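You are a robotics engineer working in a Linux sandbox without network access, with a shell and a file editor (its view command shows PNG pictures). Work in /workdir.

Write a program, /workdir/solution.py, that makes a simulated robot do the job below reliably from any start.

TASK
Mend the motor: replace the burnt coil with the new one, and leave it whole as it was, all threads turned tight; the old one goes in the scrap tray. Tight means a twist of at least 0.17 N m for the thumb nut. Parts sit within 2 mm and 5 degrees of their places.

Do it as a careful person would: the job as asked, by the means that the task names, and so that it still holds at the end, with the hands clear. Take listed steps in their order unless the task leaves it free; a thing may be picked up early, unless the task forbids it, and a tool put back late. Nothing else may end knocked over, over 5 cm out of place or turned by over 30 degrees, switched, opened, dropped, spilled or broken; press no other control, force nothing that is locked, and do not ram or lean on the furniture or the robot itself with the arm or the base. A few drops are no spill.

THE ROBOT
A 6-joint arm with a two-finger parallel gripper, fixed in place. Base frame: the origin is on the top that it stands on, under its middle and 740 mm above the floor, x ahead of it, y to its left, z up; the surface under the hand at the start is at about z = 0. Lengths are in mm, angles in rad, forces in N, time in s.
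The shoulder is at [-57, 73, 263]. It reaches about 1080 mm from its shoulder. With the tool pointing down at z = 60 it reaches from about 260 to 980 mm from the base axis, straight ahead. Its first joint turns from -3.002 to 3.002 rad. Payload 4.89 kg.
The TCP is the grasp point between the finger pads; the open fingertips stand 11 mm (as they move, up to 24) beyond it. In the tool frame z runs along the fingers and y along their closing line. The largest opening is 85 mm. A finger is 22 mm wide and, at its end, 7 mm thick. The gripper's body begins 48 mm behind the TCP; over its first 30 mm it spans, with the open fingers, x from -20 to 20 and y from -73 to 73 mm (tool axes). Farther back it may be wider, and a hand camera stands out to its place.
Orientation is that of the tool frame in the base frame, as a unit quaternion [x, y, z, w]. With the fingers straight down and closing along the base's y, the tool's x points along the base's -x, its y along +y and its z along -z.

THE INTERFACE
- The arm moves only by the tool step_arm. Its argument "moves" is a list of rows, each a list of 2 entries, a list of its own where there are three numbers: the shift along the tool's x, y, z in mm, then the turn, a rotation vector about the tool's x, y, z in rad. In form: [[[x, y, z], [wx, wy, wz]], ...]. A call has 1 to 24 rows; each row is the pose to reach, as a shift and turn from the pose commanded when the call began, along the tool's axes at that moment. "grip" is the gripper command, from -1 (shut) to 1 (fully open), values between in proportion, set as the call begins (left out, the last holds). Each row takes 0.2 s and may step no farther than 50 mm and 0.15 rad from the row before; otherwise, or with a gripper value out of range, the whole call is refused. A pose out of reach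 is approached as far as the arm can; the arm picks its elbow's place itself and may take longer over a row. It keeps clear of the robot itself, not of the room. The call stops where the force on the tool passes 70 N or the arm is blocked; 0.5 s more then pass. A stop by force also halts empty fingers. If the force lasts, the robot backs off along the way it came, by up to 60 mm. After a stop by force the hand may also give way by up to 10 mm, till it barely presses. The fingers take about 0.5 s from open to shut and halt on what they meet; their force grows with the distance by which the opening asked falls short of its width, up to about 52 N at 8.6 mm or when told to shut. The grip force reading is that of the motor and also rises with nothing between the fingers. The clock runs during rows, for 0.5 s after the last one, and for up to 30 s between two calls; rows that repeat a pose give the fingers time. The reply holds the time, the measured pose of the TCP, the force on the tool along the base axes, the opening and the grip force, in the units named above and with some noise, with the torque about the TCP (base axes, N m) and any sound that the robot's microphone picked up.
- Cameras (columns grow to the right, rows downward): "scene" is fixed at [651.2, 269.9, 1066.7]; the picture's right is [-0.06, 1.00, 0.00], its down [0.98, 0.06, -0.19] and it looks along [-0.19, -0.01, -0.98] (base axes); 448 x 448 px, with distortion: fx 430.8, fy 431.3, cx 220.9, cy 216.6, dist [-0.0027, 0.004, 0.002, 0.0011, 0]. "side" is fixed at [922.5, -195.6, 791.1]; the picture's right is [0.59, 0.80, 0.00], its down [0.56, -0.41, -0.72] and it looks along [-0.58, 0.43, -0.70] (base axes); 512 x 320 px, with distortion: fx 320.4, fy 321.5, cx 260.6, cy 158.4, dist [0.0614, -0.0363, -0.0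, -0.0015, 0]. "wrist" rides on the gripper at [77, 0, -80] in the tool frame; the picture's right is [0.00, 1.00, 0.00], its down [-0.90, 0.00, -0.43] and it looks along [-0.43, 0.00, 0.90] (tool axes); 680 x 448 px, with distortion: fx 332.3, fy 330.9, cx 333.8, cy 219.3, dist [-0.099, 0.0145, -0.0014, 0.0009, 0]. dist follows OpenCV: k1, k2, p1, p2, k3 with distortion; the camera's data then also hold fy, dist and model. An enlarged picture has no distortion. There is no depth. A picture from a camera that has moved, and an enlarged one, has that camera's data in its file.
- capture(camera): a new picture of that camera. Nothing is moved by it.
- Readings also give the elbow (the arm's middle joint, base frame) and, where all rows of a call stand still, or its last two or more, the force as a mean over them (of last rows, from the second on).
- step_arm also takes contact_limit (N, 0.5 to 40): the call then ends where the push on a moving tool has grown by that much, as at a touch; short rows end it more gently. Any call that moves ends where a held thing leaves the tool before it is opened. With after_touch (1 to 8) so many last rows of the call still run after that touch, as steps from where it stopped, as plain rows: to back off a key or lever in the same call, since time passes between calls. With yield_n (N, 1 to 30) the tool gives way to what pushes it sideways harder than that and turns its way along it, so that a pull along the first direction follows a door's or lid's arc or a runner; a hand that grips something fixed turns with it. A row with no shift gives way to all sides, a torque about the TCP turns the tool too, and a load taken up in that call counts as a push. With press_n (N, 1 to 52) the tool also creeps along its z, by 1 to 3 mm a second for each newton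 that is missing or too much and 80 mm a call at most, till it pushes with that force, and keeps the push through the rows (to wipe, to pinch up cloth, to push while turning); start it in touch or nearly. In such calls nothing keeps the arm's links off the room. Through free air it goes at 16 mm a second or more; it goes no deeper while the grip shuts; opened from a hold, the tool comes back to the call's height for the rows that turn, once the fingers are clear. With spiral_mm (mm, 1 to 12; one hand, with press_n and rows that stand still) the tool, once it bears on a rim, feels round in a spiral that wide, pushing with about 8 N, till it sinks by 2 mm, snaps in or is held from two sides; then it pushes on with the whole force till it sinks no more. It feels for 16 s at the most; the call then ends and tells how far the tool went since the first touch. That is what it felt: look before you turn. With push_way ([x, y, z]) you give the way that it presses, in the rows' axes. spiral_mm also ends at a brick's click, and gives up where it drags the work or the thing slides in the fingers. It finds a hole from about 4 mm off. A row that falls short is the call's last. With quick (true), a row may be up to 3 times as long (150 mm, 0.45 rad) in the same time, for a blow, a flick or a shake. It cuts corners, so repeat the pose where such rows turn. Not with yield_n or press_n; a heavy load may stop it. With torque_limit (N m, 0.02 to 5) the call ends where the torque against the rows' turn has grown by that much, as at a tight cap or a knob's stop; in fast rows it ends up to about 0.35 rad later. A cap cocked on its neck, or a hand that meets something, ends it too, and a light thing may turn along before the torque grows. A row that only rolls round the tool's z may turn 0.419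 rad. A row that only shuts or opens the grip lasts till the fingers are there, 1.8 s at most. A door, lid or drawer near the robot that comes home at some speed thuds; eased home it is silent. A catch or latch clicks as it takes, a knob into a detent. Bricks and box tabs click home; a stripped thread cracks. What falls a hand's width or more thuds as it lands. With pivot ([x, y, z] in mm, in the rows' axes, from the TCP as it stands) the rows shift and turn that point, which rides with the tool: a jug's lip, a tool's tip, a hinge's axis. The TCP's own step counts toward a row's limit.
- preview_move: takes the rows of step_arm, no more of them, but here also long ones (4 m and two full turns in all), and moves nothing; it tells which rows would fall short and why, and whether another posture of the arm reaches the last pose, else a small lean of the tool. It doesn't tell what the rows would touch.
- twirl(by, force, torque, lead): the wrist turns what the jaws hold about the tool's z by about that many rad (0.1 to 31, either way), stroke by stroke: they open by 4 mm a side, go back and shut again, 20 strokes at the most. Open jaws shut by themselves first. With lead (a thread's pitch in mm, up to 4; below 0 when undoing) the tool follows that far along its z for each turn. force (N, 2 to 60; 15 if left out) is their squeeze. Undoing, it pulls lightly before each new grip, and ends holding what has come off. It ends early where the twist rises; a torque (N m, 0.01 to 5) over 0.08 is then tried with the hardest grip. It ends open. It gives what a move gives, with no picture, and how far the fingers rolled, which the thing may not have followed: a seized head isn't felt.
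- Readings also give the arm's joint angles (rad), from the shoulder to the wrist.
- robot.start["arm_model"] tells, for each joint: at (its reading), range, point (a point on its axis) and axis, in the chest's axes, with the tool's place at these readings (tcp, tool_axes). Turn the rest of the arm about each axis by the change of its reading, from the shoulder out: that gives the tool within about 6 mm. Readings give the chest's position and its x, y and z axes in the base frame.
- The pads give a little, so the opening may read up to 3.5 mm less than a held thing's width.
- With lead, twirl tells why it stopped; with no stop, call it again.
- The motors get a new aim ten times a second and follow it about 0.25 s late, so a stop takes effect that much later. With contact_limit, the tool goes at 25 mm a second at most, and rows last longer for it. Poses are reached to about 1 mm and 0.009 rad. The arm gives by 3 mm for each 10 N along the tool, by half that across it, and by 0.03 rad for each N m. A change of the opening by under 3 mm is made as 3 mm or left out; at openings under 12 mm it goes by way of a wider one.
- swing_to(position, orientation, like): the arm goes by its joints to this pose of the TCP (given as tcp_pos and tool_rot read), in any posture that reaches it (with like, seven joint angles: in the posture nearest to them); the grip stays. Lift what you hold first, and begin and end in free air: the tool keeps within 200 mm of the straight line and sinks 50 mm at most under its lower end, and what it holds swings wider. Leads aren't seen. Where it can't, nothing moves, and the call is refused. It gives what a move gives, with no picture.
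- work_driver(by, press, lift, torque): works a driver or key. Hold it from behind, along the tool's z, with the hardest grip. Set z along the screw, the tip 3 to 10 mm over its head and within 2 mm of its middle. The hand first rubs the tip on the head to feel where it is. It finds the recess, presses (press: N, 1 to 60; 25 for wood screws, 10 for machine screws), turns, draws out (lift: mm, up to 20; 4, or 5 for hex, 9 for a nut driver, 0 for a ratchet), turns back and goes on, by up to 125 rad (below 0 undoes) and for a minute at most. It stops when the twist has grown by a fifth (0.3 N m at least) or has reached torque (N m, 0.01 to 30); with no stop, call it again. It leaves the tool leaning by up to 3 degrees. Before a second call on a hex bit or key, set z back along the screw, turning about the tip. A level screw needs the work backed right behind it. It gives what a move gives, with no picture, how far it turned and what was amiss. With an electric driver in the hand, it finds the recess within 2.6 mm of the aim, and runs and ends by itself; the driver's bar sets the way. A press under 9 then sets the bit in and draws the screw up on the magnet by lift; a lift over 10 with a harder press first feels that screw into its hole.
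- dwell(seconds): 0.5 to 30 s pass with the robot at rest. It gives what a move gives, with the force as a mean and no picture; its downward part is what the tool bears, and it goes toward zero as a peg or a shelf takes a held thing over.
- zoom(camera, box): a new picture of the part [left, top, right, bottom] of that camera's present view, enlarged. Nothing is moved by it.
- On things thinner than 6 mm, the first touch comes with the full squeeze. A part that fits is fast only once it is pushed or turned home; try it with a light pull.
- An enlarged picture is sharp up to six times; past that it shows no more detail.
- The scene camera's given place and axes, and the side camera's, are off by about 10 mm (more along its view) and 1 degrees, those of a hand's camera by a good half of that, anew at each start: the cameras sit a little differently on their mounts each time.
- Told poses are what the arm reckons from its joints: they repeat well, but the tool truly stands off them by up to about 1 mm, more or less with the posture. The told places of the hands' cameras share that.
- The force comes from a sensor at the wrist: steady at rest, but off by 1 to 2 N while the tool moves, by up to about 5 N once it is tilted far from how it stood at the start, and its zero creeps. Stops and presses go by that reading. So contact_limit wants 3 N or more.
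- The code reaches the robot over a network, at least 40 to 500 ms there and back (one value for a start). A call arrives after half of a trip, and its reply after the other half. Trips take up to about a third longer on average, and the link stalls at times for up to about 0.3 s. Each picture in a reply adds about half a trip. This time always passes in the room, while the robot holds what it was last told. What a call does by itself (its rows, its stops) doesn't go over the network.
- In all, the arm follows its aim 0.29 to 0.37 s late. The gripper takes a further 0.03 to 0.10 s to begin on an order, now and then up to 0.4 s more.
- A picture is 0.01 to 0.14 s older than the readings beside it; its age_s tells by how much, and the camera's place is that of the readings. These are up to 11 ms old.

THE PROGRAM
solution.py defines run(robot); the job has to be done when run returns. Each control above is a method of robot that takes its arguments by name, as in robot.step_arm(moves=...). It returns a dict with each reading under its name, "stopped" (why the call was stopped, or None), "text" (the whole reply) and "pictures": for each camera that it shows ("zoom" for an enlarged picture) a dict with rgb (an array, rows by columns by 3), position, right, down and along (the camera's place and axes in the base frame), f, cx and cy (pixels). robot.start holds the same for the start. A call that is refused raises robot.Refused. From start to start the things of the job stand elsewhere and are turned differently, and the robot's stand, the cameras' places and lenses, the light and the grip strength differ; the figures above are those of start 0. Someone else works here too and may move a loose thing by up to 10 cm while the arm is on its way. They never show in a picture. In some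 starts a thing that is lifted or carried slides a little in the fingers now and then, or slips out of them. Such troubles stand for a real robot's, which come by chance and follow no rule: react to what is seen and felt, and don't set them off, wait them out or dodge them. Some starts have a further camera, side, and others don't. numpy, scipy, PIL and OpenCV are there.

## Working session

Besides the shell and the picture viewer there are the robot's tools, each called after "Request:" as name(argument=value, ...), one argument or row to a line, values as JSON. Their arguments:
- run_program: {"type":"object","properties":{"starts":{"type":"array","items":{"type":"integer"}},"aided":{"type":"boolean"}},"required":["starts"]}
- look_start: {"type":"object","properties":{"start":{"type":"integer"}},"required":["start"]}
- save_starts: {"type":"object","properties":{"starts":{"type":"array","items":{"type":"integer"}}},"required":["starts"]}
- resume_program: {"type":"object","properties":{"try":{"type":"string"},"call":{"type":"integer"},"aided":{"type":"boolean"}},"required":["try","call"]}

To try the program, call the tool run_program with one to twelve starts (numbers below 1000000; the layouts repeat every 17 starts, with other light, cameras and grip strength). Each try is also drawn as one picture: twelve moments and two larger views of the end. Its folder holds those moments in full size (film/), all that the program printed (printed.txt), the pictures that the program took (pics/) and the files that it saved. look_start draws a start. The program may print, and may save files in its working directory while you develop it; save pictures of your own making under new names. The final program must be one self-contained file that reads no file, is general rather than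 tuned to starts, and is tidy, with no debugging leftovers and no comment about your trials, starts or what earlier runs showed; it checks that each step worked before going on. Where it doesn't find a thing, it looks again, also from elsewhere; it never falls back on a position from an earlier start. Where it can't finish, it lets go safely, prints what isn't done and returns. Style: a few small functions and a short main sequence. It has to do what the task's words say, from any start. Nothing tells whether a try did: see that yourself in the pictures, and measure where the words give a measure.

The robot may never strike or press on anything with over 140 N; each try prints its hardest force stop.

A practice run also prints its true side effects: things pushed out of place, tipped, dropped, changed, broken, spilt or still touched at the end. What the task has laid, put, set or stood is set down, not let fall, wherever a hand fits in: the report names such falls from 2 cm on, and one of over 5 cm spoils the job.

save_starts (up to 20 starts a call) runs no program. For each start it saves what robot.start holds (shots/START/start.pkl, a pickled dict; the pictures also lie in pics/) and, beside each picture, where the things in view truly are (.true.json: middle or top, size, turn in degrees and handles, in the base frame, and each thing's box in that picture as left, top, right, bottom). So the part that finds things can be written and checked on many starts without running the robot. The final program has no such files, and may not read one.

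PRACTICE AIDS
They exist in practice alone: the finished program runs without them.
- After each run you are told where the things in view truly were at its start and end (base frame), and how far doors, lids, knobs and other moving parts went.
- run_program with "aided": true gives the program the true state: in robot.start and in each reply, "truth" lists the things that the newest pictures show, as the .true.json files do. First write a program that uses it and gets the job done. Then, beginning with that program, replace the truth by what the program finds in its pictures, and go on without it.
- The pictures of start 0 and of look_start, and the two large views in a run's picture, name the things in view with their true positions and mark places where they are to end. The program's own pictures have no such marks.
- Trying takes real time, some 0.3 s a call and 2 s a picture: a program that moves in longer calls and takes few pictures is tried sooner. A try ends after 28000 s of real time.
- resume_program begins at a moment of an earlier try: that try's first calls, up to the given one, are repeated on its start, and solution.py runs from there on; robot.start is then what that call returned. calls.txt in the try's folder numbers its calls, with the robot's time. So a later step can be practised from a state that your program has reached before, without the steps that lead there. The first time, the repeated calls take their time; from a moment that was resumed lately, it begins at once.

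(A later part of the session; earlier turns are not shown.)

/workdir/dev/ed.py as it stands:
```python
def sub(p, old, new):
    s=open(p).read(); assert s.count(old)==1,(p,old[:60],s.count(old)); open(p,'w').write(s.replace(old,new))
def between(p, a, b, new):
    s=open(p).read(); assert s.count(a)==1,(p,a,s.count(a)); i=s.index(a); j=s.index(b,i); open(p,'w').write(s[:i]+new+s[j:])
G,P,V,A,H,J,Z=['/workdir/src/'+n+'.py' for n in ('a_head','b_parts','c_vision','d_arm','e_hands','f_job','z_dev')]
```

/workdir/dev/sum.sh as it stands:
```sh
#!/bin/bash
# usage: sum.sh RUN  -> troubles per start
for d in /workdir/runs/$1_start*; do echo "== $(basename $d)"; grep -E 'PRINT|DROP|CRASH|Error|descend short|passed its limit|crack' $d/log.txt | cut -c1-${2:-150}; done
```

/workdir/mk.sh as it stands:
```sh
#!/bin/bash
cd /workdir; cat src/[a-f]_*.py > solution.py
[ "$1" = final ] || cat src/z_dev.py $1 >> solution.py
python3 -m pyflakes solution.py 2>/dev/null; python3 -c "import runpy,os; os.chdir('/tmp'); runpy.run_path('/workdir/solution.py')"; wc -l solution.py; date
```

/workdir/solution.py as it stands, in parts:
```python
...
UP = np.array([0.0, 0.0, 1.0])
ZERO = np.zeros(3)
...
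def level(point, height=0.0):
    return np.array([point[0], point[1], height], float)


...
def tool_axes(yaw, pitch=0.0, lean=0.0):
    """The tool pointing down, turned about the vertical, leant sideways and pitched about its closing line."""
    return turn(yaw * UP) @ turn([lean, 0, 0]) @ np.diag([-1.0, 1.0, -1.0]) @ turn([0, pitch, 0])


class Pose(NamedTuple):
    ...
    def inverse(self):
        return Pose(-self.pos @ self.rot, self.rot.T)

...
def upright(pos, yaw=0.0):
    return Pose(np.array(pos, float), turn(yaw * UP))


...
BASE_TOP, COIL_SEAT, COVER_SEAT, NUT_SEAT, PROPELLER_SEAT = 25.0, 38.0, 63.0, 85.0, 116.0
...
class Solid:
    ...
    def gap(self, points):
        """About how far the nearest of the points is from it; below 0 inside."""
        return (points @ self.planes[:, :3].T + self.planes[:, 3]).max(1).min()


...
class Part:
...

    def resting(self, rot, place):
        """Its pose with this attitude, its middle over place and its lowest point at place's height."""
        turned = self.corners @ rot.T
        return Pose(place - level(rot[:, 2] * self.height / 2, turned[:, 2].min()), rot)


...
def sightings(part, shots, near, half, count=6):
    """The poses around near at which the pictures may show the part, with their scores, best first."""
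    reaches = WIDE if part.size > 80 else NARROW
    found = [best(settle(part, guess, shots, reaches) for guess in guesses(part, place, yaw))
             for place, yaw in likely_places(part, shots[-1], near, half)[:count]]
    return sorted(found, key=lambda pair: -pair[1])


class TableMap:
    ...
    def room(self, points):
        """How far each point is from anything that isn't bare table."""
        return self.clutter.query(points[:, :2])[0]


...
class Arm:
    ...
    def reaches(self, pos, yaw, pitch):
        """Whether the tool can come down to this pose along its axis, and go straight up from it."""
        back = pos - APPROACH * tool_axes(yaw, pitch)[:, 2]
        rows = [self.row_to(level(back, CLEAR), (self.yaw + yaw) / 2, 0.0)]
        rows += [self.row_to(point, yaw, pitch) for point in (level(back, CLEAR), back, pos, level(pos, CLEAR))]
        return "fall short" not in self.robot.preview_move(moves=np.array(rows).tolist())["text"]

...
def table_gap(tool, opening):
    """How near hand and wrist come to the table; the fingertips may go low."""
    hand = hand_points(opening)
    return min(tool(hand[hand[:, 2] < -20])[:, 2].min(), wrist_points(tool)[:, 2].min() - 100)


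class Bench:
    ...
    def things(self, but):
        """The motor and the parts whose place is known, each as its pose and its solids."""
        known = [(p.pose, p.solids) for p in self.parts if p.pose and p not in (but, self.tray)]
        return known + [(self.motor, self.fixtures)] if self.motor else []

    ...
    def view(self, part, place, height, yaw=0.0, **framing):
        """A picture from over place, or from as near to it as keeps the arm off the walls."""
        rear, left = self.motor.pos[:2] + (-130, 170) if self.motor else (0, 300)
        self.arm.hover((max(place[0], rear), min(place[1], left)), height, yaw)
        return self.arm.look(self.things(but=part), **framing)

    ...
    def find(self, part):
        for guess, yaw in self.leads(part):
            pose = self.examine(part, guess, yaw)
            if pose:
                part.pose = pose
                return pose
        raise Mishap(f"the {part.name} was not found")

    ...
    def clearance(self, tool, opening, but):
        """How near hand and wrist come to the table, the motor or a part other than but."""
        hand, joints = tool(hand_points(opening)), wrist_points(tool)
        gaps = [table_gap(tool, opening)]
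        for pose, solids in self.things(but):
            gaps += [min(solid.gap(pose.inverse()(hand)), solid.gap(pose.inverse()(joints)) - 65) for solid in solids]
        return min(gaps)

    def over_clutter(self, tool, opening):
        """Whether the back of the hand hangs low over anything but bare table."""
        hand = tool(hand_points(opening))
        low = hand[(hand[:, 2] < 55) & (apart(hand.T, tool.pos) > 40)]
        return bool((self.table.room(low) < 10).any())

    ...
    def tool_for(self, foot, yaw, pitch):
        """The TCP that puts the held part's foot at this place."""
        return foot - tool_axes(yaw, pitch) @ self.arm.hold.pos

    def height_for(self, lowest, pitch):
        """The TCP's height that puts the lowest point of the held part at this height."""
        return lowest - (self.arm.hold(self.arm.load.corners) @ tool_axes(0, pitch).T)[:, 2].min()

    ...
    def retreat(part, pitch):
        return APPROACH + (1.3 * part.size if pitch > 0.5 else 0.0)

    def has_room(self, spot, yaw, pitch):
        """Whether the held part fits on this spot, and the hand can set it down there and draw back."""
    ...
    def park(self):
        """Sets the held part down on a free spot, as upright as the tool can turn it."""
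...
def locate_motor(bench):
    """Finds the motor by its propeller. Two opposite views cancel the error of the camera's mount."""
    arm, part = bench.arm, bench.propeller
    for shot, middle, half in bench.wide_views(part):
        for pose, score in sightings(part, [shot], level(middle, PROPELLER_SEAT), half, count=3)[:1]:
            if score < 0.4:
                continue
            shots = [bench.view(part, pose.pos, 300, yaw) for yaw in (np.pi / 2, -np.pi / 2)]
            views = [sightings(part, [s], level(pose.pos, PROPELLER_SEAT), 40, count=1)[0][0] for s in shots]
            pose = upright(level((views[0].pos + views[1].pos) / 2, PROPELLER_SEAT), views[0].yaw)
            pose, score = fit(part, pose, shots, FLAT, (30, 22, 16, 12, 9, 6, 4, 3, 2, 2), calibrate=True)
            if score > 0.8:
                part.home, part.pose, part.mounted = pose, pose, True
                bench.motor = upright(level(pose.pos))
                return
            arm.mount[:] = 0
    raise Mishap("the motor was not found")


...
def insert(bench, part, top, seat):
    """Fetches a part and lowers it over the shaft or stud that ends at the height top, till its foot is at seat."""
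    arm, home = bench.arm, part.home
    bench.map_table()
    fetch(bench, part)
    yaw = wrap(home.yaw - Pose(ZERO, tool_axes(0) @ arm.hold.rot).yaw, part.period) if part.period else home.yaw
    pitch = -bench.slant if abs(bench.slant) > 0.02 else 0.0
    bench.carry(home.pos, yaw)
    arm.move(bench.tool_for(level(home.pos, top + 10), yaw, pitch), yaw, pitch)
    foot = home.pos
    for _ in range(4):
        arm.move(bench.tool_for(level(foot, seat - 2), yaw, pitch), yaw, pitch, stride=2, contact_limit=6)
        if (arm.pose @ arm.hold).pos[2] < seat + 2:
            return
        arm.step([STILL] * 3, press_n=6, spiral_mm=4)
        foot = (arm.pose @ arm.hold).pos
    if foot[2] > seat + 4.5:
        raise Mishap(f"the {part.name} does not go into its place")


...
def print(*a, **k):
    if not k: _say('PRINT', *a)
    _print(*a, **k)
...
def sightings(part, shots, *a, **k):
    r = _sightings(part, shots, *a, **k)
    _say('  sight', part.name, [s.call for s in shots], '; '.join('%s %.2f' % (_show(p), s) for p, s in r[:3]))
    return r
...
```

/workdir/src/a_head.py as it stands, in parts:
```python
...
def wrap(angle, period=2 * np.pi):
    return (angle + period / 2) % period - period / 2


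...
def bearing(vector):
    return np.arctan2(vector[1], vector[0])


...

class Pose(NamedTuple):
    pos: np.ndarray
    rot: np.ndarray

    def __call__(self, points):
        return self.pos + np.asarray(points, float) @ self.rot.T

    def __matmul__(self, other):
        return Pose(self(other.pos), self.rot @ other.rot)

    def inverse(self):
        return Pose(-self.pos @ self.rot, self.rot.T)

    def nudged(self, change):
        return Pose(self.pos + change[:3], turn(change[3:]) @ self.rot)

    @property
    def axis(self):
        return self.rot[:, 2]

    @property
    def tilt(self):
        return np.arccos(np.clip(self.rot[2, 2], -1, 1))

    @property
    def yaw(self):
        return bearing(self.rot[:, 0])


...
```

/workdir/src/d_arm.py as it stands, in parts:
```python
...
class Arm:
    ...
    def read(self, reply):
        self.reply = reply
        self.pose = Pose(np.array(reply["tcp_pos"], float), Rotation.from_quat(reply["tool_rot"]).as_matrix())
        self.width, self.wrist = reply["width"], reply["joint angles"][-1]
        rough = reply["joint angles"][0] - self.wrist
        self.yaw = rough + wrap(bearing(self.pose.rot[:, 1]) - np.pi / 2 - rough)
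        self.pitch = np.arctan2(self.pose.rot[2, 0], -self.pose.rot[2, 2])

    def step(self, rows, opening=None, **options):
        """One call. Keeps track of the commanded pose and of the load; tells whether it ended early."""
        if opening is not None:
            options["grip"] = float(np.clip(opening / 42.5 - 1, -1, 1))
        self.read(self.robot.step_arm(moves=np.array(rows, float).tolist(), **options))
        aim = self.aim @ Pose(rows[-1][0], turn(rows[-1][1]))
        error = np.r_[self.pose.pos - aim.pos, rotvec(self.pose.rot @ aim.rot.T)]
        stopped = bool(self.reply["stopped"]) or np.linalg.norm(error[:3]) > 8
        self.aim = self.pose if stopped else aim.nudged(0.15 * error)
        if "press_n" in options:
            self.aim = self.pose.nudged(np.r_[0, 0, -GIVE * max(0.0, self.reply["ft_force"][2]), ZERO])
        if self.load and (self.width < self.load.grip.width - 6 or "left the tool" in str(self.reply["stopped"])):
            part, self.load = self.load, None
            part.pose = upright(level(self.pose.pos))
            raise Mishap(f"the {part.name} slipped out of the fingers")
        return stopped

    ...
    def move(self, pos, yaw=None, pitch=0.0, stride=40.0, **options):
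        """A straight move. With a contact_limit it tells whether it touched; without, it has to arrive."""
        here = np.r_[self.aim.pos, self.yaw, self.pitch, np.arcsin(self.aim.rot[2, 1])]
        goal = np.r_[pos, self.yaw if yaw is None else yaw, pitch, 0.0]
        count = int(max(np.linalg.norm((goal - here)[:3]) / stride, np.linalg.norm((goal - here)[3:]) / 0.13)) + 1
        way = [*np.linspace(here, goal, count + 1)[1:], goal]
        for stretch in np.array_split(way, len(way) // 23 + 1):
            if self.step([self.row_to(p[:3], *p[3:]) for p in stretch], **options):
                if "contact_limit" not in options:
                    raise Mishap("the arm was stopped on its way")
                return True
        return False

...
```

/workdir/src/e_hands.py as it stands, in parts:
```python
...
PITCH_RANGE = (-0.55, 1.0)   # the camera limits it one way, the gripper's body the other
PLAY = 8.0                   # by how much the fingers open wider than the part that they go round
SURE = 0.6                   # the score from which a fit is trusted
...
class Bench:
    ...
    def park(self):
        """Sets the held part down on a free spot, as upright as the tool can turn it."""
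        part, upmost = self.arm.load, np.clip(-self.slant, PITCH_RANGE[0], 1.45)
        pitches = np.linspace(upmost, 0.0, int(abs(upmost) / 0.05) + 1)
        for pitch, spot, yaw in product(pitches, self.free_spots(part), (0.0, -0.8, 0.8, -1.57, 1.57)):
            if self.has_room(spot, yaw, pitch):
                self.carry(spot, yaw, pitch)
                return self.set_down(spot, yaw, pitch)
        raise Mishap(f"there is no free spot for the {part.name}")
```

```bash
cd /workdir && python3 - <<'E'
exec(open('dev/ed.py').read())
sub(G,'''class Pose(NamedTuple):''','''def tool_angles(axes, rough_yaw):
    """The yaw, pitch and lean of these tool axes."""
    yaw = rough_yaw + wrap(bearing(axes[:, 1]) - np.pi / 2 - rough_yaw)
    return yaw, np.arctan2(axes[2, 0], -axes[2, 2]), np.arcsin(axes[2, 1])


class Pose(NamedTuple):''')
between(A,'''        rough = reply["joint angles"][0]''','''
    def step(''','''        self.yaw, self.pitch, _ = tool_angles(self.pose.rot, reply["joint angles"][0] - self.wrist)
''')
sub(A,'''        here = np.r_[self.aim.pos, self.yaw, self.pitch, np.arcsin(self.aim.rot[2, 1])]
''','''        here = np.r_[self.aim.pos, tool_angles(self.aim.rot, self.yaw)]
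''')
sub(A,'''np.linalg.norm(error[:3]) > 8
''','''np.linalg.norm(error[:3]) > 8 or np.linalg.norm(error[3:5]) > 0.1
''')
sub(H,"np.clip(-self.slant, PITCH_RANGE[0], 1.45)","np.clip(-self.slant, PITCH_RANGE[0], STEEPEST)")
sub(H,"PLAY = 8.0 ","STEEPEST = 1.3               # the most that the tool is pitched to stand a part up\nPLAY = 8.0 ")
E
sed -n '/^def tool_angles/,/^class/p' src/a_head.py; sed -n '/def read/,/def row_to/p' src/d_arm.py; ./mk.sh
```

```text
def tool_angles(axes, rough_yaw):
    """The yaw, pitch and lean of these tool axes."""
    yaw = rough_yaw + wrap(bearing(axes[:, 1]) - np.pi / 2 - rough_yaw)
    return yaw, np.arctan2(axes[2, 0], -axes[2, 2]), np.arcsin(axes[2, 1])


class Pose(NamedTuple):
    def read(self, reply):
        self.reply = reply
        self.pose = Pose(np.array(reply["tcp_pos"], float), Rotation.from_quat(reply["tool_rot"]).as_matrix())
        self.width, self.wrist = reply["width"], reply["joint angles"][-1]
        self.yaw, self.pitch, _ = tool_angles(self.pose.rot, reply["joint angles"][0] - self.wrist)

    def step(self, rows, opening=None, **options):
        """One call. Keeps track of the commanded pose and of the load; tells whether it ended early."""
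        if opening is not None:
            options["grip"] = float(np.clip(opening / 42.5 - 1, -1, 1))
        self.read(self.robot.step_arm(moves=np.array(rows, float).tolist(), **options))
        aim = self.aim @ Pose(rows[-1][0], turn(rows[-1][1]))
        error = np.r_[self.pose.pos - aim.pos, rotvec(self.pose.rot @ aim.rot.T)]
        stopped = bool(self.reply["stopped"]) or np.linalg.norm(error[:3]) > 8 or np.linalg.norm(error[3:5]) > 0.1
        self.aim = self.pose if stopped else aim.nudged(0.15 * error)
        if "press_n" in options:
            self.aim = self.pose.nudged(np.r_[0, 0, -GIVE * max(0.0, self.reply["ft_force"][2]), ZERO])
        if self.load and (self.width < self.load.grip.width - 6 or "left the tool" in str(self.reply["stopped"])):
            part, self.load = self.load, None
            part.pose = upright(level(self.pose.pos))
            raise Mishap(f"the {part.name} slipped out of the fingers")
        return stopped

    def row_to(self, pos, *angles):
1297 solution.py
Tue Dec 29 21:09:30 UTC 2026
```

Request:
run_program(
  starts=[68,69,70,71,72,73,74,75,76],
  aided=true,
)

```text
start 68: the program ran to its end; ended at 948 s after 479 calls; force stops 0; side effects: none; picture: runs/042_start68/film.png
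truly, at the start (base frame, mm): new coil middle [461.0, 218.0, 20.0], turned 20.0 degrees; motor cover middle [300.0, 200.0, 81.0], turned 0.0 degrees; thumb nut middle [254.0, 200.0, 93.0], turned 0.0 degrees; thumb nut middle [346.0, 200.0, 93.0], turned 0.0 degrees; fan propeller middle [299.0, 214.0, 134.0], turned 0.0 degrees; burnt coil middle [300.0, 200.0, 58.0], turned 0.0 degrees; motor scrap top [699.0, 188.0, 4.0], turned -34.0 degrees; fan motor leaflet middle [252.0, 496.0, 133.0], turned -10.0 degrees
truly, at the end (base frame, mm): new coil middle [300.0, 200.0, 58.0], turned 18.0 degrees; motor cover middle [300.0, 200.0, 81.0], turned 0.0 degrees; thumb nut middle [254.0, 200.0, 93.0], turned -119.0 degrees; thumb nut middle [346.0, 200.0, 93.0], turned -121.0 degrees; fan propeller middle [299.0, 214.0, 134.0], turned 0.0 degrees; burnt coil middle [700.0, 188.0, 24.0], turned 0.0 degrees; motor scrap top [699.0, 188.0, 4.0], turned -34.0 degrees; scrap tray middle [699.0, 188.0, 13.0], turned -34.0 degrees; washer rest middle [660.0, -40.0, 7.0], turned -9.0 degrees; rotor stand middle [490.0, 310.0, 8.0], turned 0.0 degrees
The motor is mended.

start 69: the program ran to its end; ended at 971 s after 516 calls; force stops 0; side effects: none; picture: runs/042_start69/film.png
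truly, at the start (base frame, mm): new coil middle [619.0, 125.0, 20.0], turned -139.0 degrees; motor cover middle [400.0, 200.0, 81.0], turned 0.0 degrees; thumb nut middle [354.0, 200.0, 93.0], turned 0.0 degrees; thumb nut middle [446.0, 200.0, 93.0], turned 0.0 degrees; fan propeller middle [399.0, 214.0, 134.0], turned 0.0 degrees; burnt coil middle [400.0, 200.0, 58.0], turned 0.0 degrees; motor scrap top [782.0, 161.0, 4.0], turned 13.0 degrees; pivot block middle [260.0, -120.0, 15.0], turned -14.0 degrees
truly, at the end (base frame, mm): new coil middle [400.0, 200.0, 58.0], turned -131.0 degrees; motor cover middle [400.0, 200.0, 81.0], turned 0.0 degrees; thumb nut middle [354.0, 200.0, 93.0], turned -40.0 degrees; thumb nut middle [446.0, 200.0, 93.0], turned -123.0 degrees; fan propeller middle [399.0, 214.0, 134.0], turned 0.0 degrees; burnt coil middle [782.0, 162.0, 24.0], turned 0.0 degrees; motor scrap top [782.0, 161.0, 4.0], turned 13.0 degrees; scrap tray middle [782.0, 161.0, 13.0], turned 13.0 degrees; washer rest middle [760.0, -40.0, 7.0], turned -9.0 degrees; rotor stand middle [590.0, 310.0, 8.0], turned 0.0 degrees
Trouble: the fingers missed the new coil.
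The motor is mended.

start 70: the program ran to its end; ended at 1068 s after 504 calls; force stops 0; side effects: none; picture: runs/042_start70/film.png
truly, at the start (base frame, mm): new coil middle [558.0, 229.0, 20.0], turned 166.0 degrees; motor cover middle [400.0, 200.0, 81.0], turned 0.0 degrees; thumb nut middle [354.0, 200.0, 93.0], turned 0.0 degrees; thumb nut middle [446.0, 200.0, 93.0], turned 0.0 degrees; fan propeller middle [399.0, 214.0, 134.0], turned 0.0 degrees; burnt coil middle [400.0, 200.0, 58.0], turned 0.0 degrees; motor scrap top [695.0, 152.0, 4.0], turned 11.0 degrees
truly, at the end (base frame, mm): new coil middle [400.0, 200.0, 58.0], turned 165.0 degrees; motor cover middle [400.0, 200.0, 81.0], turned 0.0 degrees; thumb nut middle [354.0, 200.0, 93.0], turned -154.0 degrees; thumb nut middle [446.0, 200.0, 93.0], turned -87.0 degrees; fan propeller middle [399.0, 214.0, 134.0], turned 0.0 degrees; burnt coil middle [695.0, 152.0, 24.0], turned 0.0 degrees; motor scrap top [695.0, 152.0, 4.0], turned 11.0 degrees; scrap tray middle [695.0, 152.0, 13.0], turned 11.0 degrees; washer rest middle [760.0, -40.0, 7.0], turned -9.0 degrees; rotor stand middle [590.0, 310.0, 8.0], turned 0.0 degrees
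The motor is mended.

start 71: the program ran to its end; ended at 953 s after 498 calls; force stops 0; side effects: none; picture: runs/042_start71/film.png
truly, at the start (base frame, mm): new coil middle [528.0, 122.0, 20.0], turned -177.0 degrees; motor cover middle [350.0, 200.0, 81.0], turned 0.0 degrees; thumb nut middle [304.0, 200.0, 93.0], turned 0.0 degrees; thumb nut middle [396.0, 200.0, 93.0], turned 0.0 degrees; fan propeller middle [349.0, 214.0, 134.0], turned 0.0 degrees; motor scrap top [701.0, 248.0, 4.0], turned -13.0 degrees; rotor stand middle [540.0, 310.0, 8.0], turned 0.0 degrees; scrap tray middle [701.0, 248.0, 13.0], turned -13.0 degrees
truly, at the end (base frame, mm): new coil middle [350.0, 200.0, 58.0], turned -177.0 degrees; motor cover middle [350.0, 200.0, 81.0], turned 0.0 degrees; thumb nut middle [304.0, 200.0, 93.0], turned -44.0 degrees; thumb nut middle [396.0, 200.0, 93.0], turned -115.0 degrees; fan propeller middle [349.0, 214.0, 134.0], turned 1.0 degrees; burnt coil middle [701.0, 250.0, 24.0], turned 1.0 degrees; motor scrap top [701.0, 248.0, 4.0], turned -13.0 degrees; scrap tray middle [701.0, 248.0, 13.0], turned -13.0 degrees; rotor stand middle [540.0, 310.0, 8.0], turned 0.0 degrees; washer rest middle [710.0, -40.0, 7.0], turned -9.0 degrees
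The motor is mended.

start 72: the program ran to its end; ended at 877 s after 506 calls; force stops 0; side effects: none; picture: runs/042_start72/film.png
truly, at the start (base frame, mm): new coil middle [616.0, 170.0, 20.0], turned -91.0 degrees; motor cover middle [400.0, 250.0, 81.0], turned 0.0 degrees; thumb nut middle [354.0, 250.0, 93.0], turned 0.0 degrees; thumb nut middle [446.0, 250.0, 93.0], turned 0.0 degrees; fan propeller middle [399.0, 264.0, 134.0], turned 0.0 degrees; burnt coil middle [400.0, 250.0, 58.0], turned 0.0 degrees; motor scrap top [785.0, 293.0, 4.0], turned 8.0 degrees; rotor stand middle [590.0, 360.0, 8.0], turned 0.0 degrees; fan motor leaflet middle [349.0, 547.0, 133.0], turned 6.0 degrees; scrap tray middle [785.0, 293.0, 13.0], turned 8.0 degrees
truly, at the end (base frame, mm): new coil middle [400.0, 250.0, 58.0], turned -92.0 degrees; motor cover middle [400.0, 250.0, 81.0], turned 0.0 degrees; thumb nut middle [354.0, 250.0, 93.0], turned -67.0 degrees; thumb nut middle [446.0, 250.0, 93.0], turned -116.0 degrees; fan propeller middle [399.0, 264.0, 134.0], turned 0.0 degrees; burnt coil middle [785.0, 293.0, 24.0], turned 0.0 degrees; motor scrap top [785.0, 293.0, 4.0], turned 8.0 degrees; scrap tray middle [785.0, 293.0, 13.0], turned 8.0 degrees; washer rest middle [760.0, 10.0, 7.0], turned -9.0 degrees; rotor stand middle [590.0, 360.0, 8.0], turned 0.0 degrees
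Trouble: the thumb nut is not where it was.
The motor is mended.

start 73: the program ran to its end; ended at 1109 s after 546 calls; force stops 0; side effects: none; picture: runs/042_start73/film.png
truly, at the start (base frame, mm): new coil middle [599.0, 79.0, 20.0], turned -1.0 degrees; motor cover middle [400.0, 250.0, 81.0], turned 0.0 degrees; thumb nut middle [354.0, 250.0, 93.0], turned 0.0 degrees; thumb nut middle [446.0, 250.0, 93.0], turned 0.0 degrees; fan propeller middle [399.0, 264.0, 134.0], turned 0.0 degrees; burnt coil middle [400.0, 250.0, 58.0], turned 0.0 degrees; motor scrap top [595.0, 202.0, 4.0], turned 0.0 degrees; fan motor leaflet middle [282.0, 503.0, 133.0], turned 12.0 degrees
truly, at the end (base frame, mm): new coil middle [400.0, 250.0, 58.0], turned 5.0 degrees; motor cover middle [400.0, 250.0, 81.0], turned 0.0 degrees; thumb nut middle [354.0, 250.0, 93.0], turned -74.0 degrees; thumb nut middle [446.0, 250.0, 93.0], turned -166.0 degrees; fan propeller middle [399.0, 264.0, 134.0], turned 0.0 degrees; burnt coil middle [596.0, 203.0, 24.0], turned 0.0 degrees; motor scrap top [595.0, 202.0, 4.0], turned 0.0 degrees; scrap tray middle [595.0, 202.0, 13.0], turned 0.0 degrees; washer rest middle [760.0, 10.0, 7.0], turned -9.0 degrees; rotor stand middle [590.0, 360.0, 8.0], turned 0.0 degrees
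Trouble: the thumb nut slipped out of the fingers.
Trouble: the new coil is not where it was.
The motor is mended.

start 74: the program ran to its end; ended at 944 s after 504 calls; force stops 0; side effects: none; picture: runs/042_start74/film.png
truly, at the start (base frame, mm): motor rotor middle [449.0, 150.0, 86.0], turned 0.0 degrees; new coil middle [615.0, 134.0, 20.0], turned 125.0 degrees; motor cover middle [449.0, 150.0, 81.0], turned 0.0 degrees; thumb nut middle [403.0, 150.0, 93.0], turned 0.0 degrees; thumb nut middle [495.0, 150.0, 93.0], turned 0.0 degrees; fan propeller middle [448.0, 164.0, 134.0], turned 0.0 degrees; burnt coil middle [449.0, 150.0, 58.0], turned 0.0 degrees; motor scrap top [798.0, 277.0, 4.0], turned -11.0 degrees; pivot block middle [309.0, -170.0, 15.0], turned -14.0 degrees
truly, at the end (base frame, mm): new coil middle [449.0, 151.0, 58.0], turned 125.0 degrees; motor cover middle [449.0, 150.0, 81.0], turned 0.0 degrees; thumb nut middle [403.0, 150.0, 93.0], turned -120.0 degrees; thumb nut middle [495.0, 150.0, 93.0], turned -121.0 degrees; fan propeller middle [448.0, 164.0, 134.0], turned -1.0 degrees; burnt coil middle [798.0, 278.0, 24.0], turned 0.0 degrees; motor scrap top [798.0, 277.0, 4.0], turned -11.0 degrees; scrap tray middle [798.0, 277.0, 13.0], turned -11.0 degrees; rotor stand middle [639.0, 260.0, 8.0], turned 0.0 degrees; washer rest middle [809.0, -90.0, 7.0], turned -9.0 degrees
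The motor is mended.

start 75: the program ran to its end; ended at 990 s after 554 calls; force stops 0; side effects: none; picture: runs/042_start75/film.png
truly, at the start (base frame, mm): new coil middle [532.0, 238.0, 20.0], turned 112.0 degrees; motor cover middle [450.0, 100.0, 81.0], turned 0.0 degrees; thumb nut middle [404.0, 100.0, 93.0], turned 0.0 degrees; thumb nut middle [496.0, 100.0, 93.0], turned 0.0 degrees; fan propeller middle [449.0, 114.0, 134.0], turned 0.0 degrees; burnt coil middle [450.0, 100.0, 58.0], turned 0.0 degrees; motor scrap top [752.0, 57.0, 4.0], turned -7.0 degrees
truly, at the end (base frame, mm): new coil middle [450.0, 100.0, 58.0], turned -158.0 degrees; motor cover middle [450.0, 100.0, 81.0], turned 0.0 degrees; thumb nut middle [404.0, 100.0, 93.0], turned -105.0 degrees; thumb nut middle [496.0, 100.0, 93.0], turned -124.0 degrees; fan propeller middle [449.0, 114.0, 134.0], turned 0.0 degrees; burnt coil middle [753.0, 58.0, 24.0], turned 0.0 degrees; motor scrap top [752.0, 57.0, 4.0], turned -7.0 degrees; scrap tray middle [752.0, 57.0, 13.0], turned -7.0 degrees; washer rest middle [810.0, -140.0, 7.0], turned -9.0 degrees; rotor stand middle [640.0, 210.0, 8.0], turned 0.0 degrees
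The motor is mended.

start 76: the program ran to its end; ended at 902 s after 493 calls; force stops 0; side effects: none; picture: runs/042_start76/film.png
truly, at the start (base frame, mm): new coil middle [471.0, 21.0, 20.0], turned -139.0 degrees; motor cover middle [350.0, 150.0, 81.0], turned 0.0 degrees; thumb nut middle [304.0, 150.0, 93.0], turned 0.0 degrees; thumb nut middle [396.0, 150.0, 93.0], turned 0.0 degrees; fan propeller middle [349.0, 164.0, 134.0], turned 0.0 degrees; burnt coil middle [350.0, 150.0, 58.0], turned 0.0 degrees; motor scrap top [699.0, 227.0, 4.0], turned 37.0 degrees; washer rest middle [710.0, -90.0, 7.0], turned -9.0 degrees; pivot block middle [210.0, -170.0, 15.0], turned -14.0 degrees
truly, at the end (base frame, mm): new coil middle [350.0, 150.0, 58.0], turned -139.0 degrees; motor cover middle [350.0, 150.0, 81.0], turned 0.0 degrees; thumb nut middle [304.0, 150.0, 93.0], turned -29.0 degrees; thumb nut middle [396.0, 150.0, 93.0], turned -75.0 degrees; fan propeller middle [349.0, 164.0, 134.0], turned 0.0 degrees; burnt coil middle [701.0, 228.0, 24.0], turned 0.0 degrees; motor scrap top [699.0, 227.0, 4.0], turned 37.0 degrees; scrap tray middle [699.0, 227.0, 13.0], turned 37.0 degrees; rotor stand middle [540.0, 260.0, 8.0], turned 0.0 degrees; washer rest middle [710.0, -90.0, 7.0], turned -9.0 degrees
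The motor is mended.
```

```bash
cd /workdir && dev/sum.sh 042; grep -B12 -A14 "missed the new" runs/042_start69/log.txt | sed -E 's/ +/ /g' | cut -c1-200; grep -h "tighten " runs/042_start*/log.txt | awk '{print $4,$5,$6}' | paste - - - - - - - - 
```

```text
== 042_start68
 946.9 #478 PRINT The motor is mended.
== 042_start69
 363.6 #178 PRINT Trouble: the fingers missed the new coil.
 970.0 #515 PRINT The motor is mended.
== 042_start70
1066.7 #503 PRINT The motor is mended.
== 042_start71
 951.9 #497 PRINT The motor is mended.
== 042_start72
 416.0 #229 PRINT Trouble: the thumb nut is not where it was.
 877.1 #505 PRINT The motor is mended.
== 042_start73
 261.6 #116 PRINT Trouble: the thumb nut slipped out of the fingers.
 456.6 #212 PRINT Trouble: the new coil is not where it was.
1107.7 #545 PRINT The motor is mended.
== 042_start74
 943.2 #503 PRINT The motor is mended.
== 042_start75
 989.7 #553 PRINT The motor is mended.
== 042_start76
 901.9 #492 PRINT The motor is mended.
 339.3 #164 STEP refit new coil
 342.6 #165 step 10 {'grip': 1.0} [429.6, 50.9, 340.1] j6 -0.234 F [0.4, -0.3, -0.2] Tz 0.0 w 85.1 
 346.6 #167 step 14 {'grip': 1.0} [500.2, 120.4, 399.6] j6 -1.599 F [0.0, 0.1, -0.8] Tz -0.01 w 85.1 
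 346.6 #168 sight new coil [168] [619.92 126.42 -3.64] tilt 0.0 yaw 3.1 0.79; [350.99 188.33 28.71] tilt 90.0 yaw 1.5 0.45; [812.35 204.2 0.52] tilt 0.0 yaw -10.0 0.43
 349.1 #169 step 4 {'grip': 1.0} [529.9, 126.0, 284.7] j6 -1.585 F [0.5, 0.0, 0.2] Tz 0.0 w 85.1 
 351.4 #171 step 6 {'grip': 1.0} [690.2, 126.6, 284.7] j6 -1.58 F [-0.2, -0.4, -0.5] Tz -0.01 w 85.1 
 351.4 #172 examine new coil [618.5 125.63 -0. ] tilt 0.0 yaw 7.8 mid [618.5 125.63 19.5 ] TRUE [619.0, 125.0, 20.0] tilt 0 yaw -139.0 z [0.0, 40.0]
 351.4 #173 grasp new coil [618.5 125.63 54.4 ] [0. 0.]
 356.2 #174 step 14 {'grip': 0.32} [618.4, 125.7, 184.7] j6 -0.014 F [0.3, -0.3, -0.2] Tz 0.0 w 56.3 
 357.8 #175 step 4 {'grip': 0.32} [618.4, 124.8, 99.1] j6 -0.016 F [-0.3, -0.2, -0.4] Tz 0.0 w 56.3 
 362.1 #177 step 16 {'contact_limit': 5} [618.8, 125.3, 54.4] j6 -0.016 F [0.4, -0.8, -0.2] Tz 0.01 w 56.3 
 363.6 #178 step 1 {'grip': -1.0} [618.8, 125.3, 54.3] j6 -0.016 F [0.2, -0.5, -0.1] Tz 0.01 w 0.0 
 363.6 #178 PRINT Trouble: the fingers missed the new coil.
 364.8 #179 step 1 {'grip': -0.2} [618.8, 125.3, 54.4] j6 -0.016 F [0.3, -0.7, -0.1] Tz 0.01 w 33.9 
 366.5 #180 step 5 {} [618.5, 125.4, 94.6] j6 -0.016 F [0.1, -0.1, -0.5] Tz -0.02 w 33.9 
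 368.6 #181 step 6 {} [618.7, 125.5, 184.8] j6 -0.016 F [-0.1, -0.7, -0.6] Tz -0.01 w 33.9 
 370.2 #182 step 4 {} [618.4, 125.3, 285.6] j6 -0.016 F [0.0, -0.2, 0.0] Tz -0.02 w 33.9 
 372.4 #183 step 7 {'grip': 1.0} [429.6, 50.5, 339.8] j6 -0.232 F [0.4, -0.1, -0.3] Tz -0.01 w 85.1 
 375.2 #185 step 8 {'grip': 1.0} [618.4, 216.1, 284.8] j6 0.143 F [0.2, -1.2, 0.4] Tz -0.01 w 85.1 
 377.5 #187 step 6 {'grip': 1.0} [618.9, 55.3, 284.8] j6 -0.143 F [-0.2, 0.0, -0.2] Tz 0.0 w 85.1 
 377.5 #188 sight new coil [186, 188] [649.63 127.24 29.01] tilt 90.0 yaw -1.1 0.00; [582.67 145.05 0. ] tilt 0.0 yaw -0.0 0.00
 377.5 #188 examine new coil None mid None TRUE [659.0, 210.0, 20.0] tilt 0 yaw -130.0 z [0.0, 40.0]
 380.1 #189 step 4 {'grip': 1.0} [618.4, 126.1, 340.0] j6 -0.014 F [0.7, -1.4, -0.5] Tz -0.01 w 85.1 
 380.1 #190 sight new coil [190] [659.16 211.98 -2.46] tilt 0.0 yaw -0.6 0.89; [718.13 206.87 29.22] tilt 90.0 yaw 11.8 0.39; [811.69 206.14 0.17] tilt 0.0 yaw 6.3 0.39
 380.1 #190 sight new coil [190] [501.47 185.22 24.99] tilt 0.0 yaw -3.3 0.03; [488.95 253.69 24.94] tilt 0.0 yaw 0.0 0.01; [494.13 281.69 25. ] tilt 0.0 yaw 0.0 0.00
 380.1 #190 sight new coil [190] [503.08 211.41 37.98] tilt 0.0 yaw 0.3 0.01; [478.8 292.75 67.01] tilt 90.0 yaw 45.4 0.01; [491.73 254.09 38. ] tilt 0.0 yaw 0.0 0.00
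 383.8 #191 step 6 {'grip': 1.0} [659.0, 302.5, 284.4] j6 0.267 F [0.2, -1.1, 0.3] Tz 0.0 w 85.1 
255.0 0.18 0.18	347.0 0.18 0.19	255.0 0.32 0.37	347.0 0.32 0.38	255.0 0.45 0.45	347.0 0.45 0.52	255.0 0.45 0.48	347.0 0.45 0.45
354.0 0.18 0.2	446.0 0.18 0.18	354.0 0.32 0.34	446.0 0.32 0.34	354.0 0.45 0.55	446.0 0.45 0.47	354.0 0.45 0.49	446.0 0.45 0.5
354.0 0.18 0.21	446.0 0.18 0.2	354.0 0.32 0.43	446.0 0.32 0.34	354.0 0.45 0.46	446.0 0.45 0.5	354.0 0.45 0.48	446.0 0.45 0.46
303.0 0.18 0.21	395.0 0.18 0.19	303.0 0.32 0.33	395.0 0.32 0.33	303.0 0.45 0.48	395.0 0.45 0.47	303.0 0.45 0.47	395.0 0.45 0.52
354.0 0.18 0.18	446.0 0.18 0.18	354.0 0.32 0.39	446.0 0.32 0.37	354.0 0.45 0.49	446.0 0.45 0.49	354.0 0.45 0.53	446.0 0.45 0.51
354.0 0.18 0.19	446.0 0.18 0.2	354.0 0.32 0.41	446.0 0.32 0.34	354.0 0.45 0.45	446.0 0.45 0.5	354.0 0.45 0.51	446.0 0.45 0.48
403.0 0.18 0.26	495.0 0.18 0.21	403.0 0.32 0.33	495.0 0.32 0.38	403.0 0.45 0.56	495.0 0.45 0.5	403.0 0.45 0.55	495.0 0.45 0.45
404.0 0.18 0.19	496.0 0.18 0.22	404.0 0.32 0.36	496.0 0.32 0.32	404.0 0.45 0.48	496.0 0.45 0.46	404.0 0.45 0.51	496.0 0.45 0.46
304.0 0.18 0.21	396.0 0.18 0.22	304.0 0.32 0.34	396.0 0.32 0.33	304.0 0.45 0.51	396.0 0.45 0.45	304.0 0.45 0.5	396.0 0.45 0.53
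```

```bash
cd /workdir && python3 - <<'E'
exec(open('dev/ed.py').read())
sub(P,'''    def resting(self, rot, place):''','''    def as_before(self, pose):
        """Of the poses that look like this one, the one that is least turned from the last known."""
        if not (self.period and self.pose):
            return pose
        turned = (self.pose.inverse() @ pose).yaw
        return pose @ upright(ZERO, wrap(turned, self.period) - turned)

    def resting(self, rot, place):''')
sub(H,'''                part.pose = pose
                return pose
''','''                part.pose = part.as_before(pose)
                return part.pose
''')
sub(A,"part.pose = upright(level(self.pose.pos))","part.pose = upright(level(self.pose.pos), (self.pose @ self.hold).yaw)")
sub(J,'''    yaw = wrap(home.yaw - Pose(ZERO, tool_axes(0) @ arm.hold.rot).yaw, part.period) if part.period else home.yaw
''','''    yaw = home.yaw
    if part.period:
        yaw = wrap(yaw - Pose(ZERO, tool_axes(0) @ arm.hold.rot).yaw)
        yaw = yaw if abs(yaw) < 1.8 else wrap(yaw, part.period)
''')
sub(J,'''            views = [sightings(part, [s], level(pose.pos, PROPELLER_SEAT), 40, count=1)[0][0] for s in shots]
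            pose = upright(level((views[0].pos + views[1].pos) / 2, PROPELLER_SEAT), views[0].yaw)
''','''            seat = level(pose.pos, PROPELLER_SEAT)
            seen = [view for s in shots for view, _ in sightings(part, [s], seat, 40, count=1)] or [pose]
            pose = upright(level(np.mean([view.pos for view in seen], 0), PROPELLER_SEAT), seen[0].yaw)
''')
E
./mk.sh final; awk 'length>120{print FILENAME": "FNR": "length}' solution.py; python3 -m pyflakes --version; python3 -m pycodestyle --version; python3 - <<'E'
import ast,re
s=open('/workdir/solution.py').read(); t=ast.parse(s)
names=[n.name for n in ast.walk(t) if isinstance(n,(ast.FunctionDef,ast.ClassDef))]+[x.id for n in t.body if isinstance(n,ast.Assign) for tg in n.targets for x in ast.walk(tg) if isinstance(x,ast.Name)]+[a.asname or a.name for n in t.body if isinstance(n,(ast.Import,ast.ImportFrom)) for a in n.names]
print('used once:',[n for n in names if len(re.findall(r'\b'+n+r'\b',s))<2])
fs=[(n.end_lineno-n.lineno+1,n.name) for n in ast.walk(t) if isinstance(n,ast.FunctionDef)]
print(len(fs),sorted(fs)[::-1][:12])
E
```

```text
1231 solution.py
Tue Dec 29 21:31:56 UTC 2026
solution.py: 916: 122
used once: ['run', '__call__', '__matmul__', '__post_init__']
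134 [(21, 'insert'), (21, 'fit_nut'), (19, 'outline'), (19, 'likely_places'), (19, 'grasps'), (18, 'locate_motor'), (18, 'fit'), (17, 'measure_motor'), (16, 'step'), (15, 'best_grasp'), (14, 'set_down'), (14, 'pick_up')]
python3.13: No module named pyflakes
python3.13: No module named pycodestyle
```

```bash
cd /workdir && python3 - <<'E'
exec(open('dev/ed.py').read())
between(H,'    def has_room(self','    def park(self','''    def has_room(self, spot, yaw, pitch):
        """Whether the held part fits on this spot, and the hand can set it down there and draw back."""
        arm, part, opening = self.arm, self.arm.load, min(85, self.arm.width + 18)
        tool = Pose(level(self.tool_for(spot, yaw, pitch), self.height_for(0, pitch)), tool_axes(yaw, pitch))
        corners = (tool @ arm.hold)(part.corners)
        if table_gap(tool, opening) < 9 or self.table.room(corners).min() < 10 or self.over_clutter(tool, opening):
            return False
        gaps = [solid.gap(pose.inverse()(corners)) for pose, solids in self.things(but=part) for solid in solids]
        gaps += [self.clearance(tool @ upright(-back * UP), opening, part) for back in (0, self.retreat(part, pitch))]
        return min(gaps) > 9 and arm.reaches(tool.pos, yaw, pitch)

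''')
E
./mk.sh final; awk 'length>120{print FILENAME": "FNR": "length}' solution.py; grep -n -B3 -A2 '^# ------' solution.py | cut -c1-110; sed -n '/^LOOKOUTS/,/^def hand_points/p;/^LOOSE/,/^def locate/p' solution.py; tail -5 solution.py | cat -A | cut -c1-100
```

```text
1232 solution.py
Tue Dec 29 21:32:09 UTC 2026
14-from scipy.spatial import ConvexHull, cKDTree
15-from scipy.spatial.transform import Rotation
16-
17:# ---------------------------------------------------------------- geometry
18-
19-UP = np.array([0.0, 0.0, 1.0])
--
93-    return Pose(np.array(pos, float), turn(yaw * UP))
94-
95-
96:# ---------------------------------------------------------------- the parts
97-
98-# The motor: where its parts' feet sit and where they first meet it on their way down.
--
267-    return [Solid(np.vstack([box((-900, 900), (250, 900), (-9, 0)), box((-900, 900), (340, 900), (300, 900
268-
269-
270:# ---------------------------------------------------------------- pictures
271-
272-
--
495-        return self.clutter.query(points[:, :2])[0]
496-
497-
498:# ---------------------------------------------------------------- the arm
499-
500-STILL = (ZERO, ZERO)
--
622-        reach = np.clip(apart(place, ZERO), 320 + height / 5, 960 - height / 2.5)
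623-        yaw = np.clip(yaw, bearing(place) - 2.3, bearing(place) + 2.3)
624-        self.travel(reach * heading(bearing(place)) + height * UP, yaw, over=min(height, HIGH), opening=85
625:# ---------------------------------------------------------------- finding, taking and setting down
626-
627-# Places from which the wrist camera sees the table: x, y, height, yaw.
--
928-        raise Mishap(f"there is no free spot for the {part.name}")
929-
930-
931:# ---------------------------------------------------------------- the job
932-
933-LOOSE = 34.0                       # the opening at which the fingers turn freely between a nut and the sh
LOOKOUTS = [(500, 120, 400, np.pi / 2), (500, -100, 400, np.pi / 2), (700, 150, 340, 0.0),
            (460, 100, 380, 0.0), (500, 0, 400, -np.pi / 2), (450, 300, 400, np.pi / 2)]
PITCH_RANGE = (-0.55, 1.0)   # the camera limits it one way, the gripper's body the other
STEEPEST = 1.3               # the most that the tool is pitched to stand a part up
PLAY = 8.0                   # by how much the fingers open wider than the part that they go round
SURE = 0.6                   # the score from which a fit is trusted


def hand_points(opening):
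LOOSE = 34.0                       # the opening at which the fingers turn freely between a nut and the shaft
SNUG, TIGHT = 0.07, 0.3            # N m; the latter with a margin over the 0.17 that the task asks for
STAGES = (0.18, 0.32, 0.45, 0.45)  # N m; the twists to which the nuts are turned, each in turn
TRIES = 8                          # how often a step is attempted


def locate_motor(bench):
    if steps:$
        attempt(bench, tidy_up)$
        print("Not done: " + "; ".join(step[0] for step in steps) + ".")$
    else:$
        print("The motor is mended.")$
```

```bash
cd /workdir && cat > mk.sh <<'E'
#!/bin/bash
cd /workdir; python3 -c "
import glob
open('solution.py','w').write('\n\n\n'.join(open(f).read().strip('\n') for f in sorted(glob.glob('src/[a-f]_*.py')))+'\n')"
[ "$1" = final ] || cat src/z_dev.py $1 >> solution.py
python3 -c "import runpy,os; os.chdir('/tmp'); runpy.run_path('/workdir/solution.py')"; wc -l solution.py; md5sum solution.py; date
E
./mk.sh final; cp solution.py final_v1.py; grep -n "truth\|open(\|pickle\|print(" solution.py
```

```text
1234 solution.py
d68d40b7937fe8430f112bc4ec654c53  solution.py
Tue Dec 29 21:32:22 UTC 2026
1206:            print(f"Trouble: {mishap}.")
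1232:        print("Not done: " + "; ".join(step[0] for step in steps) + ".")
1234:        print("The motor is mended.")
```

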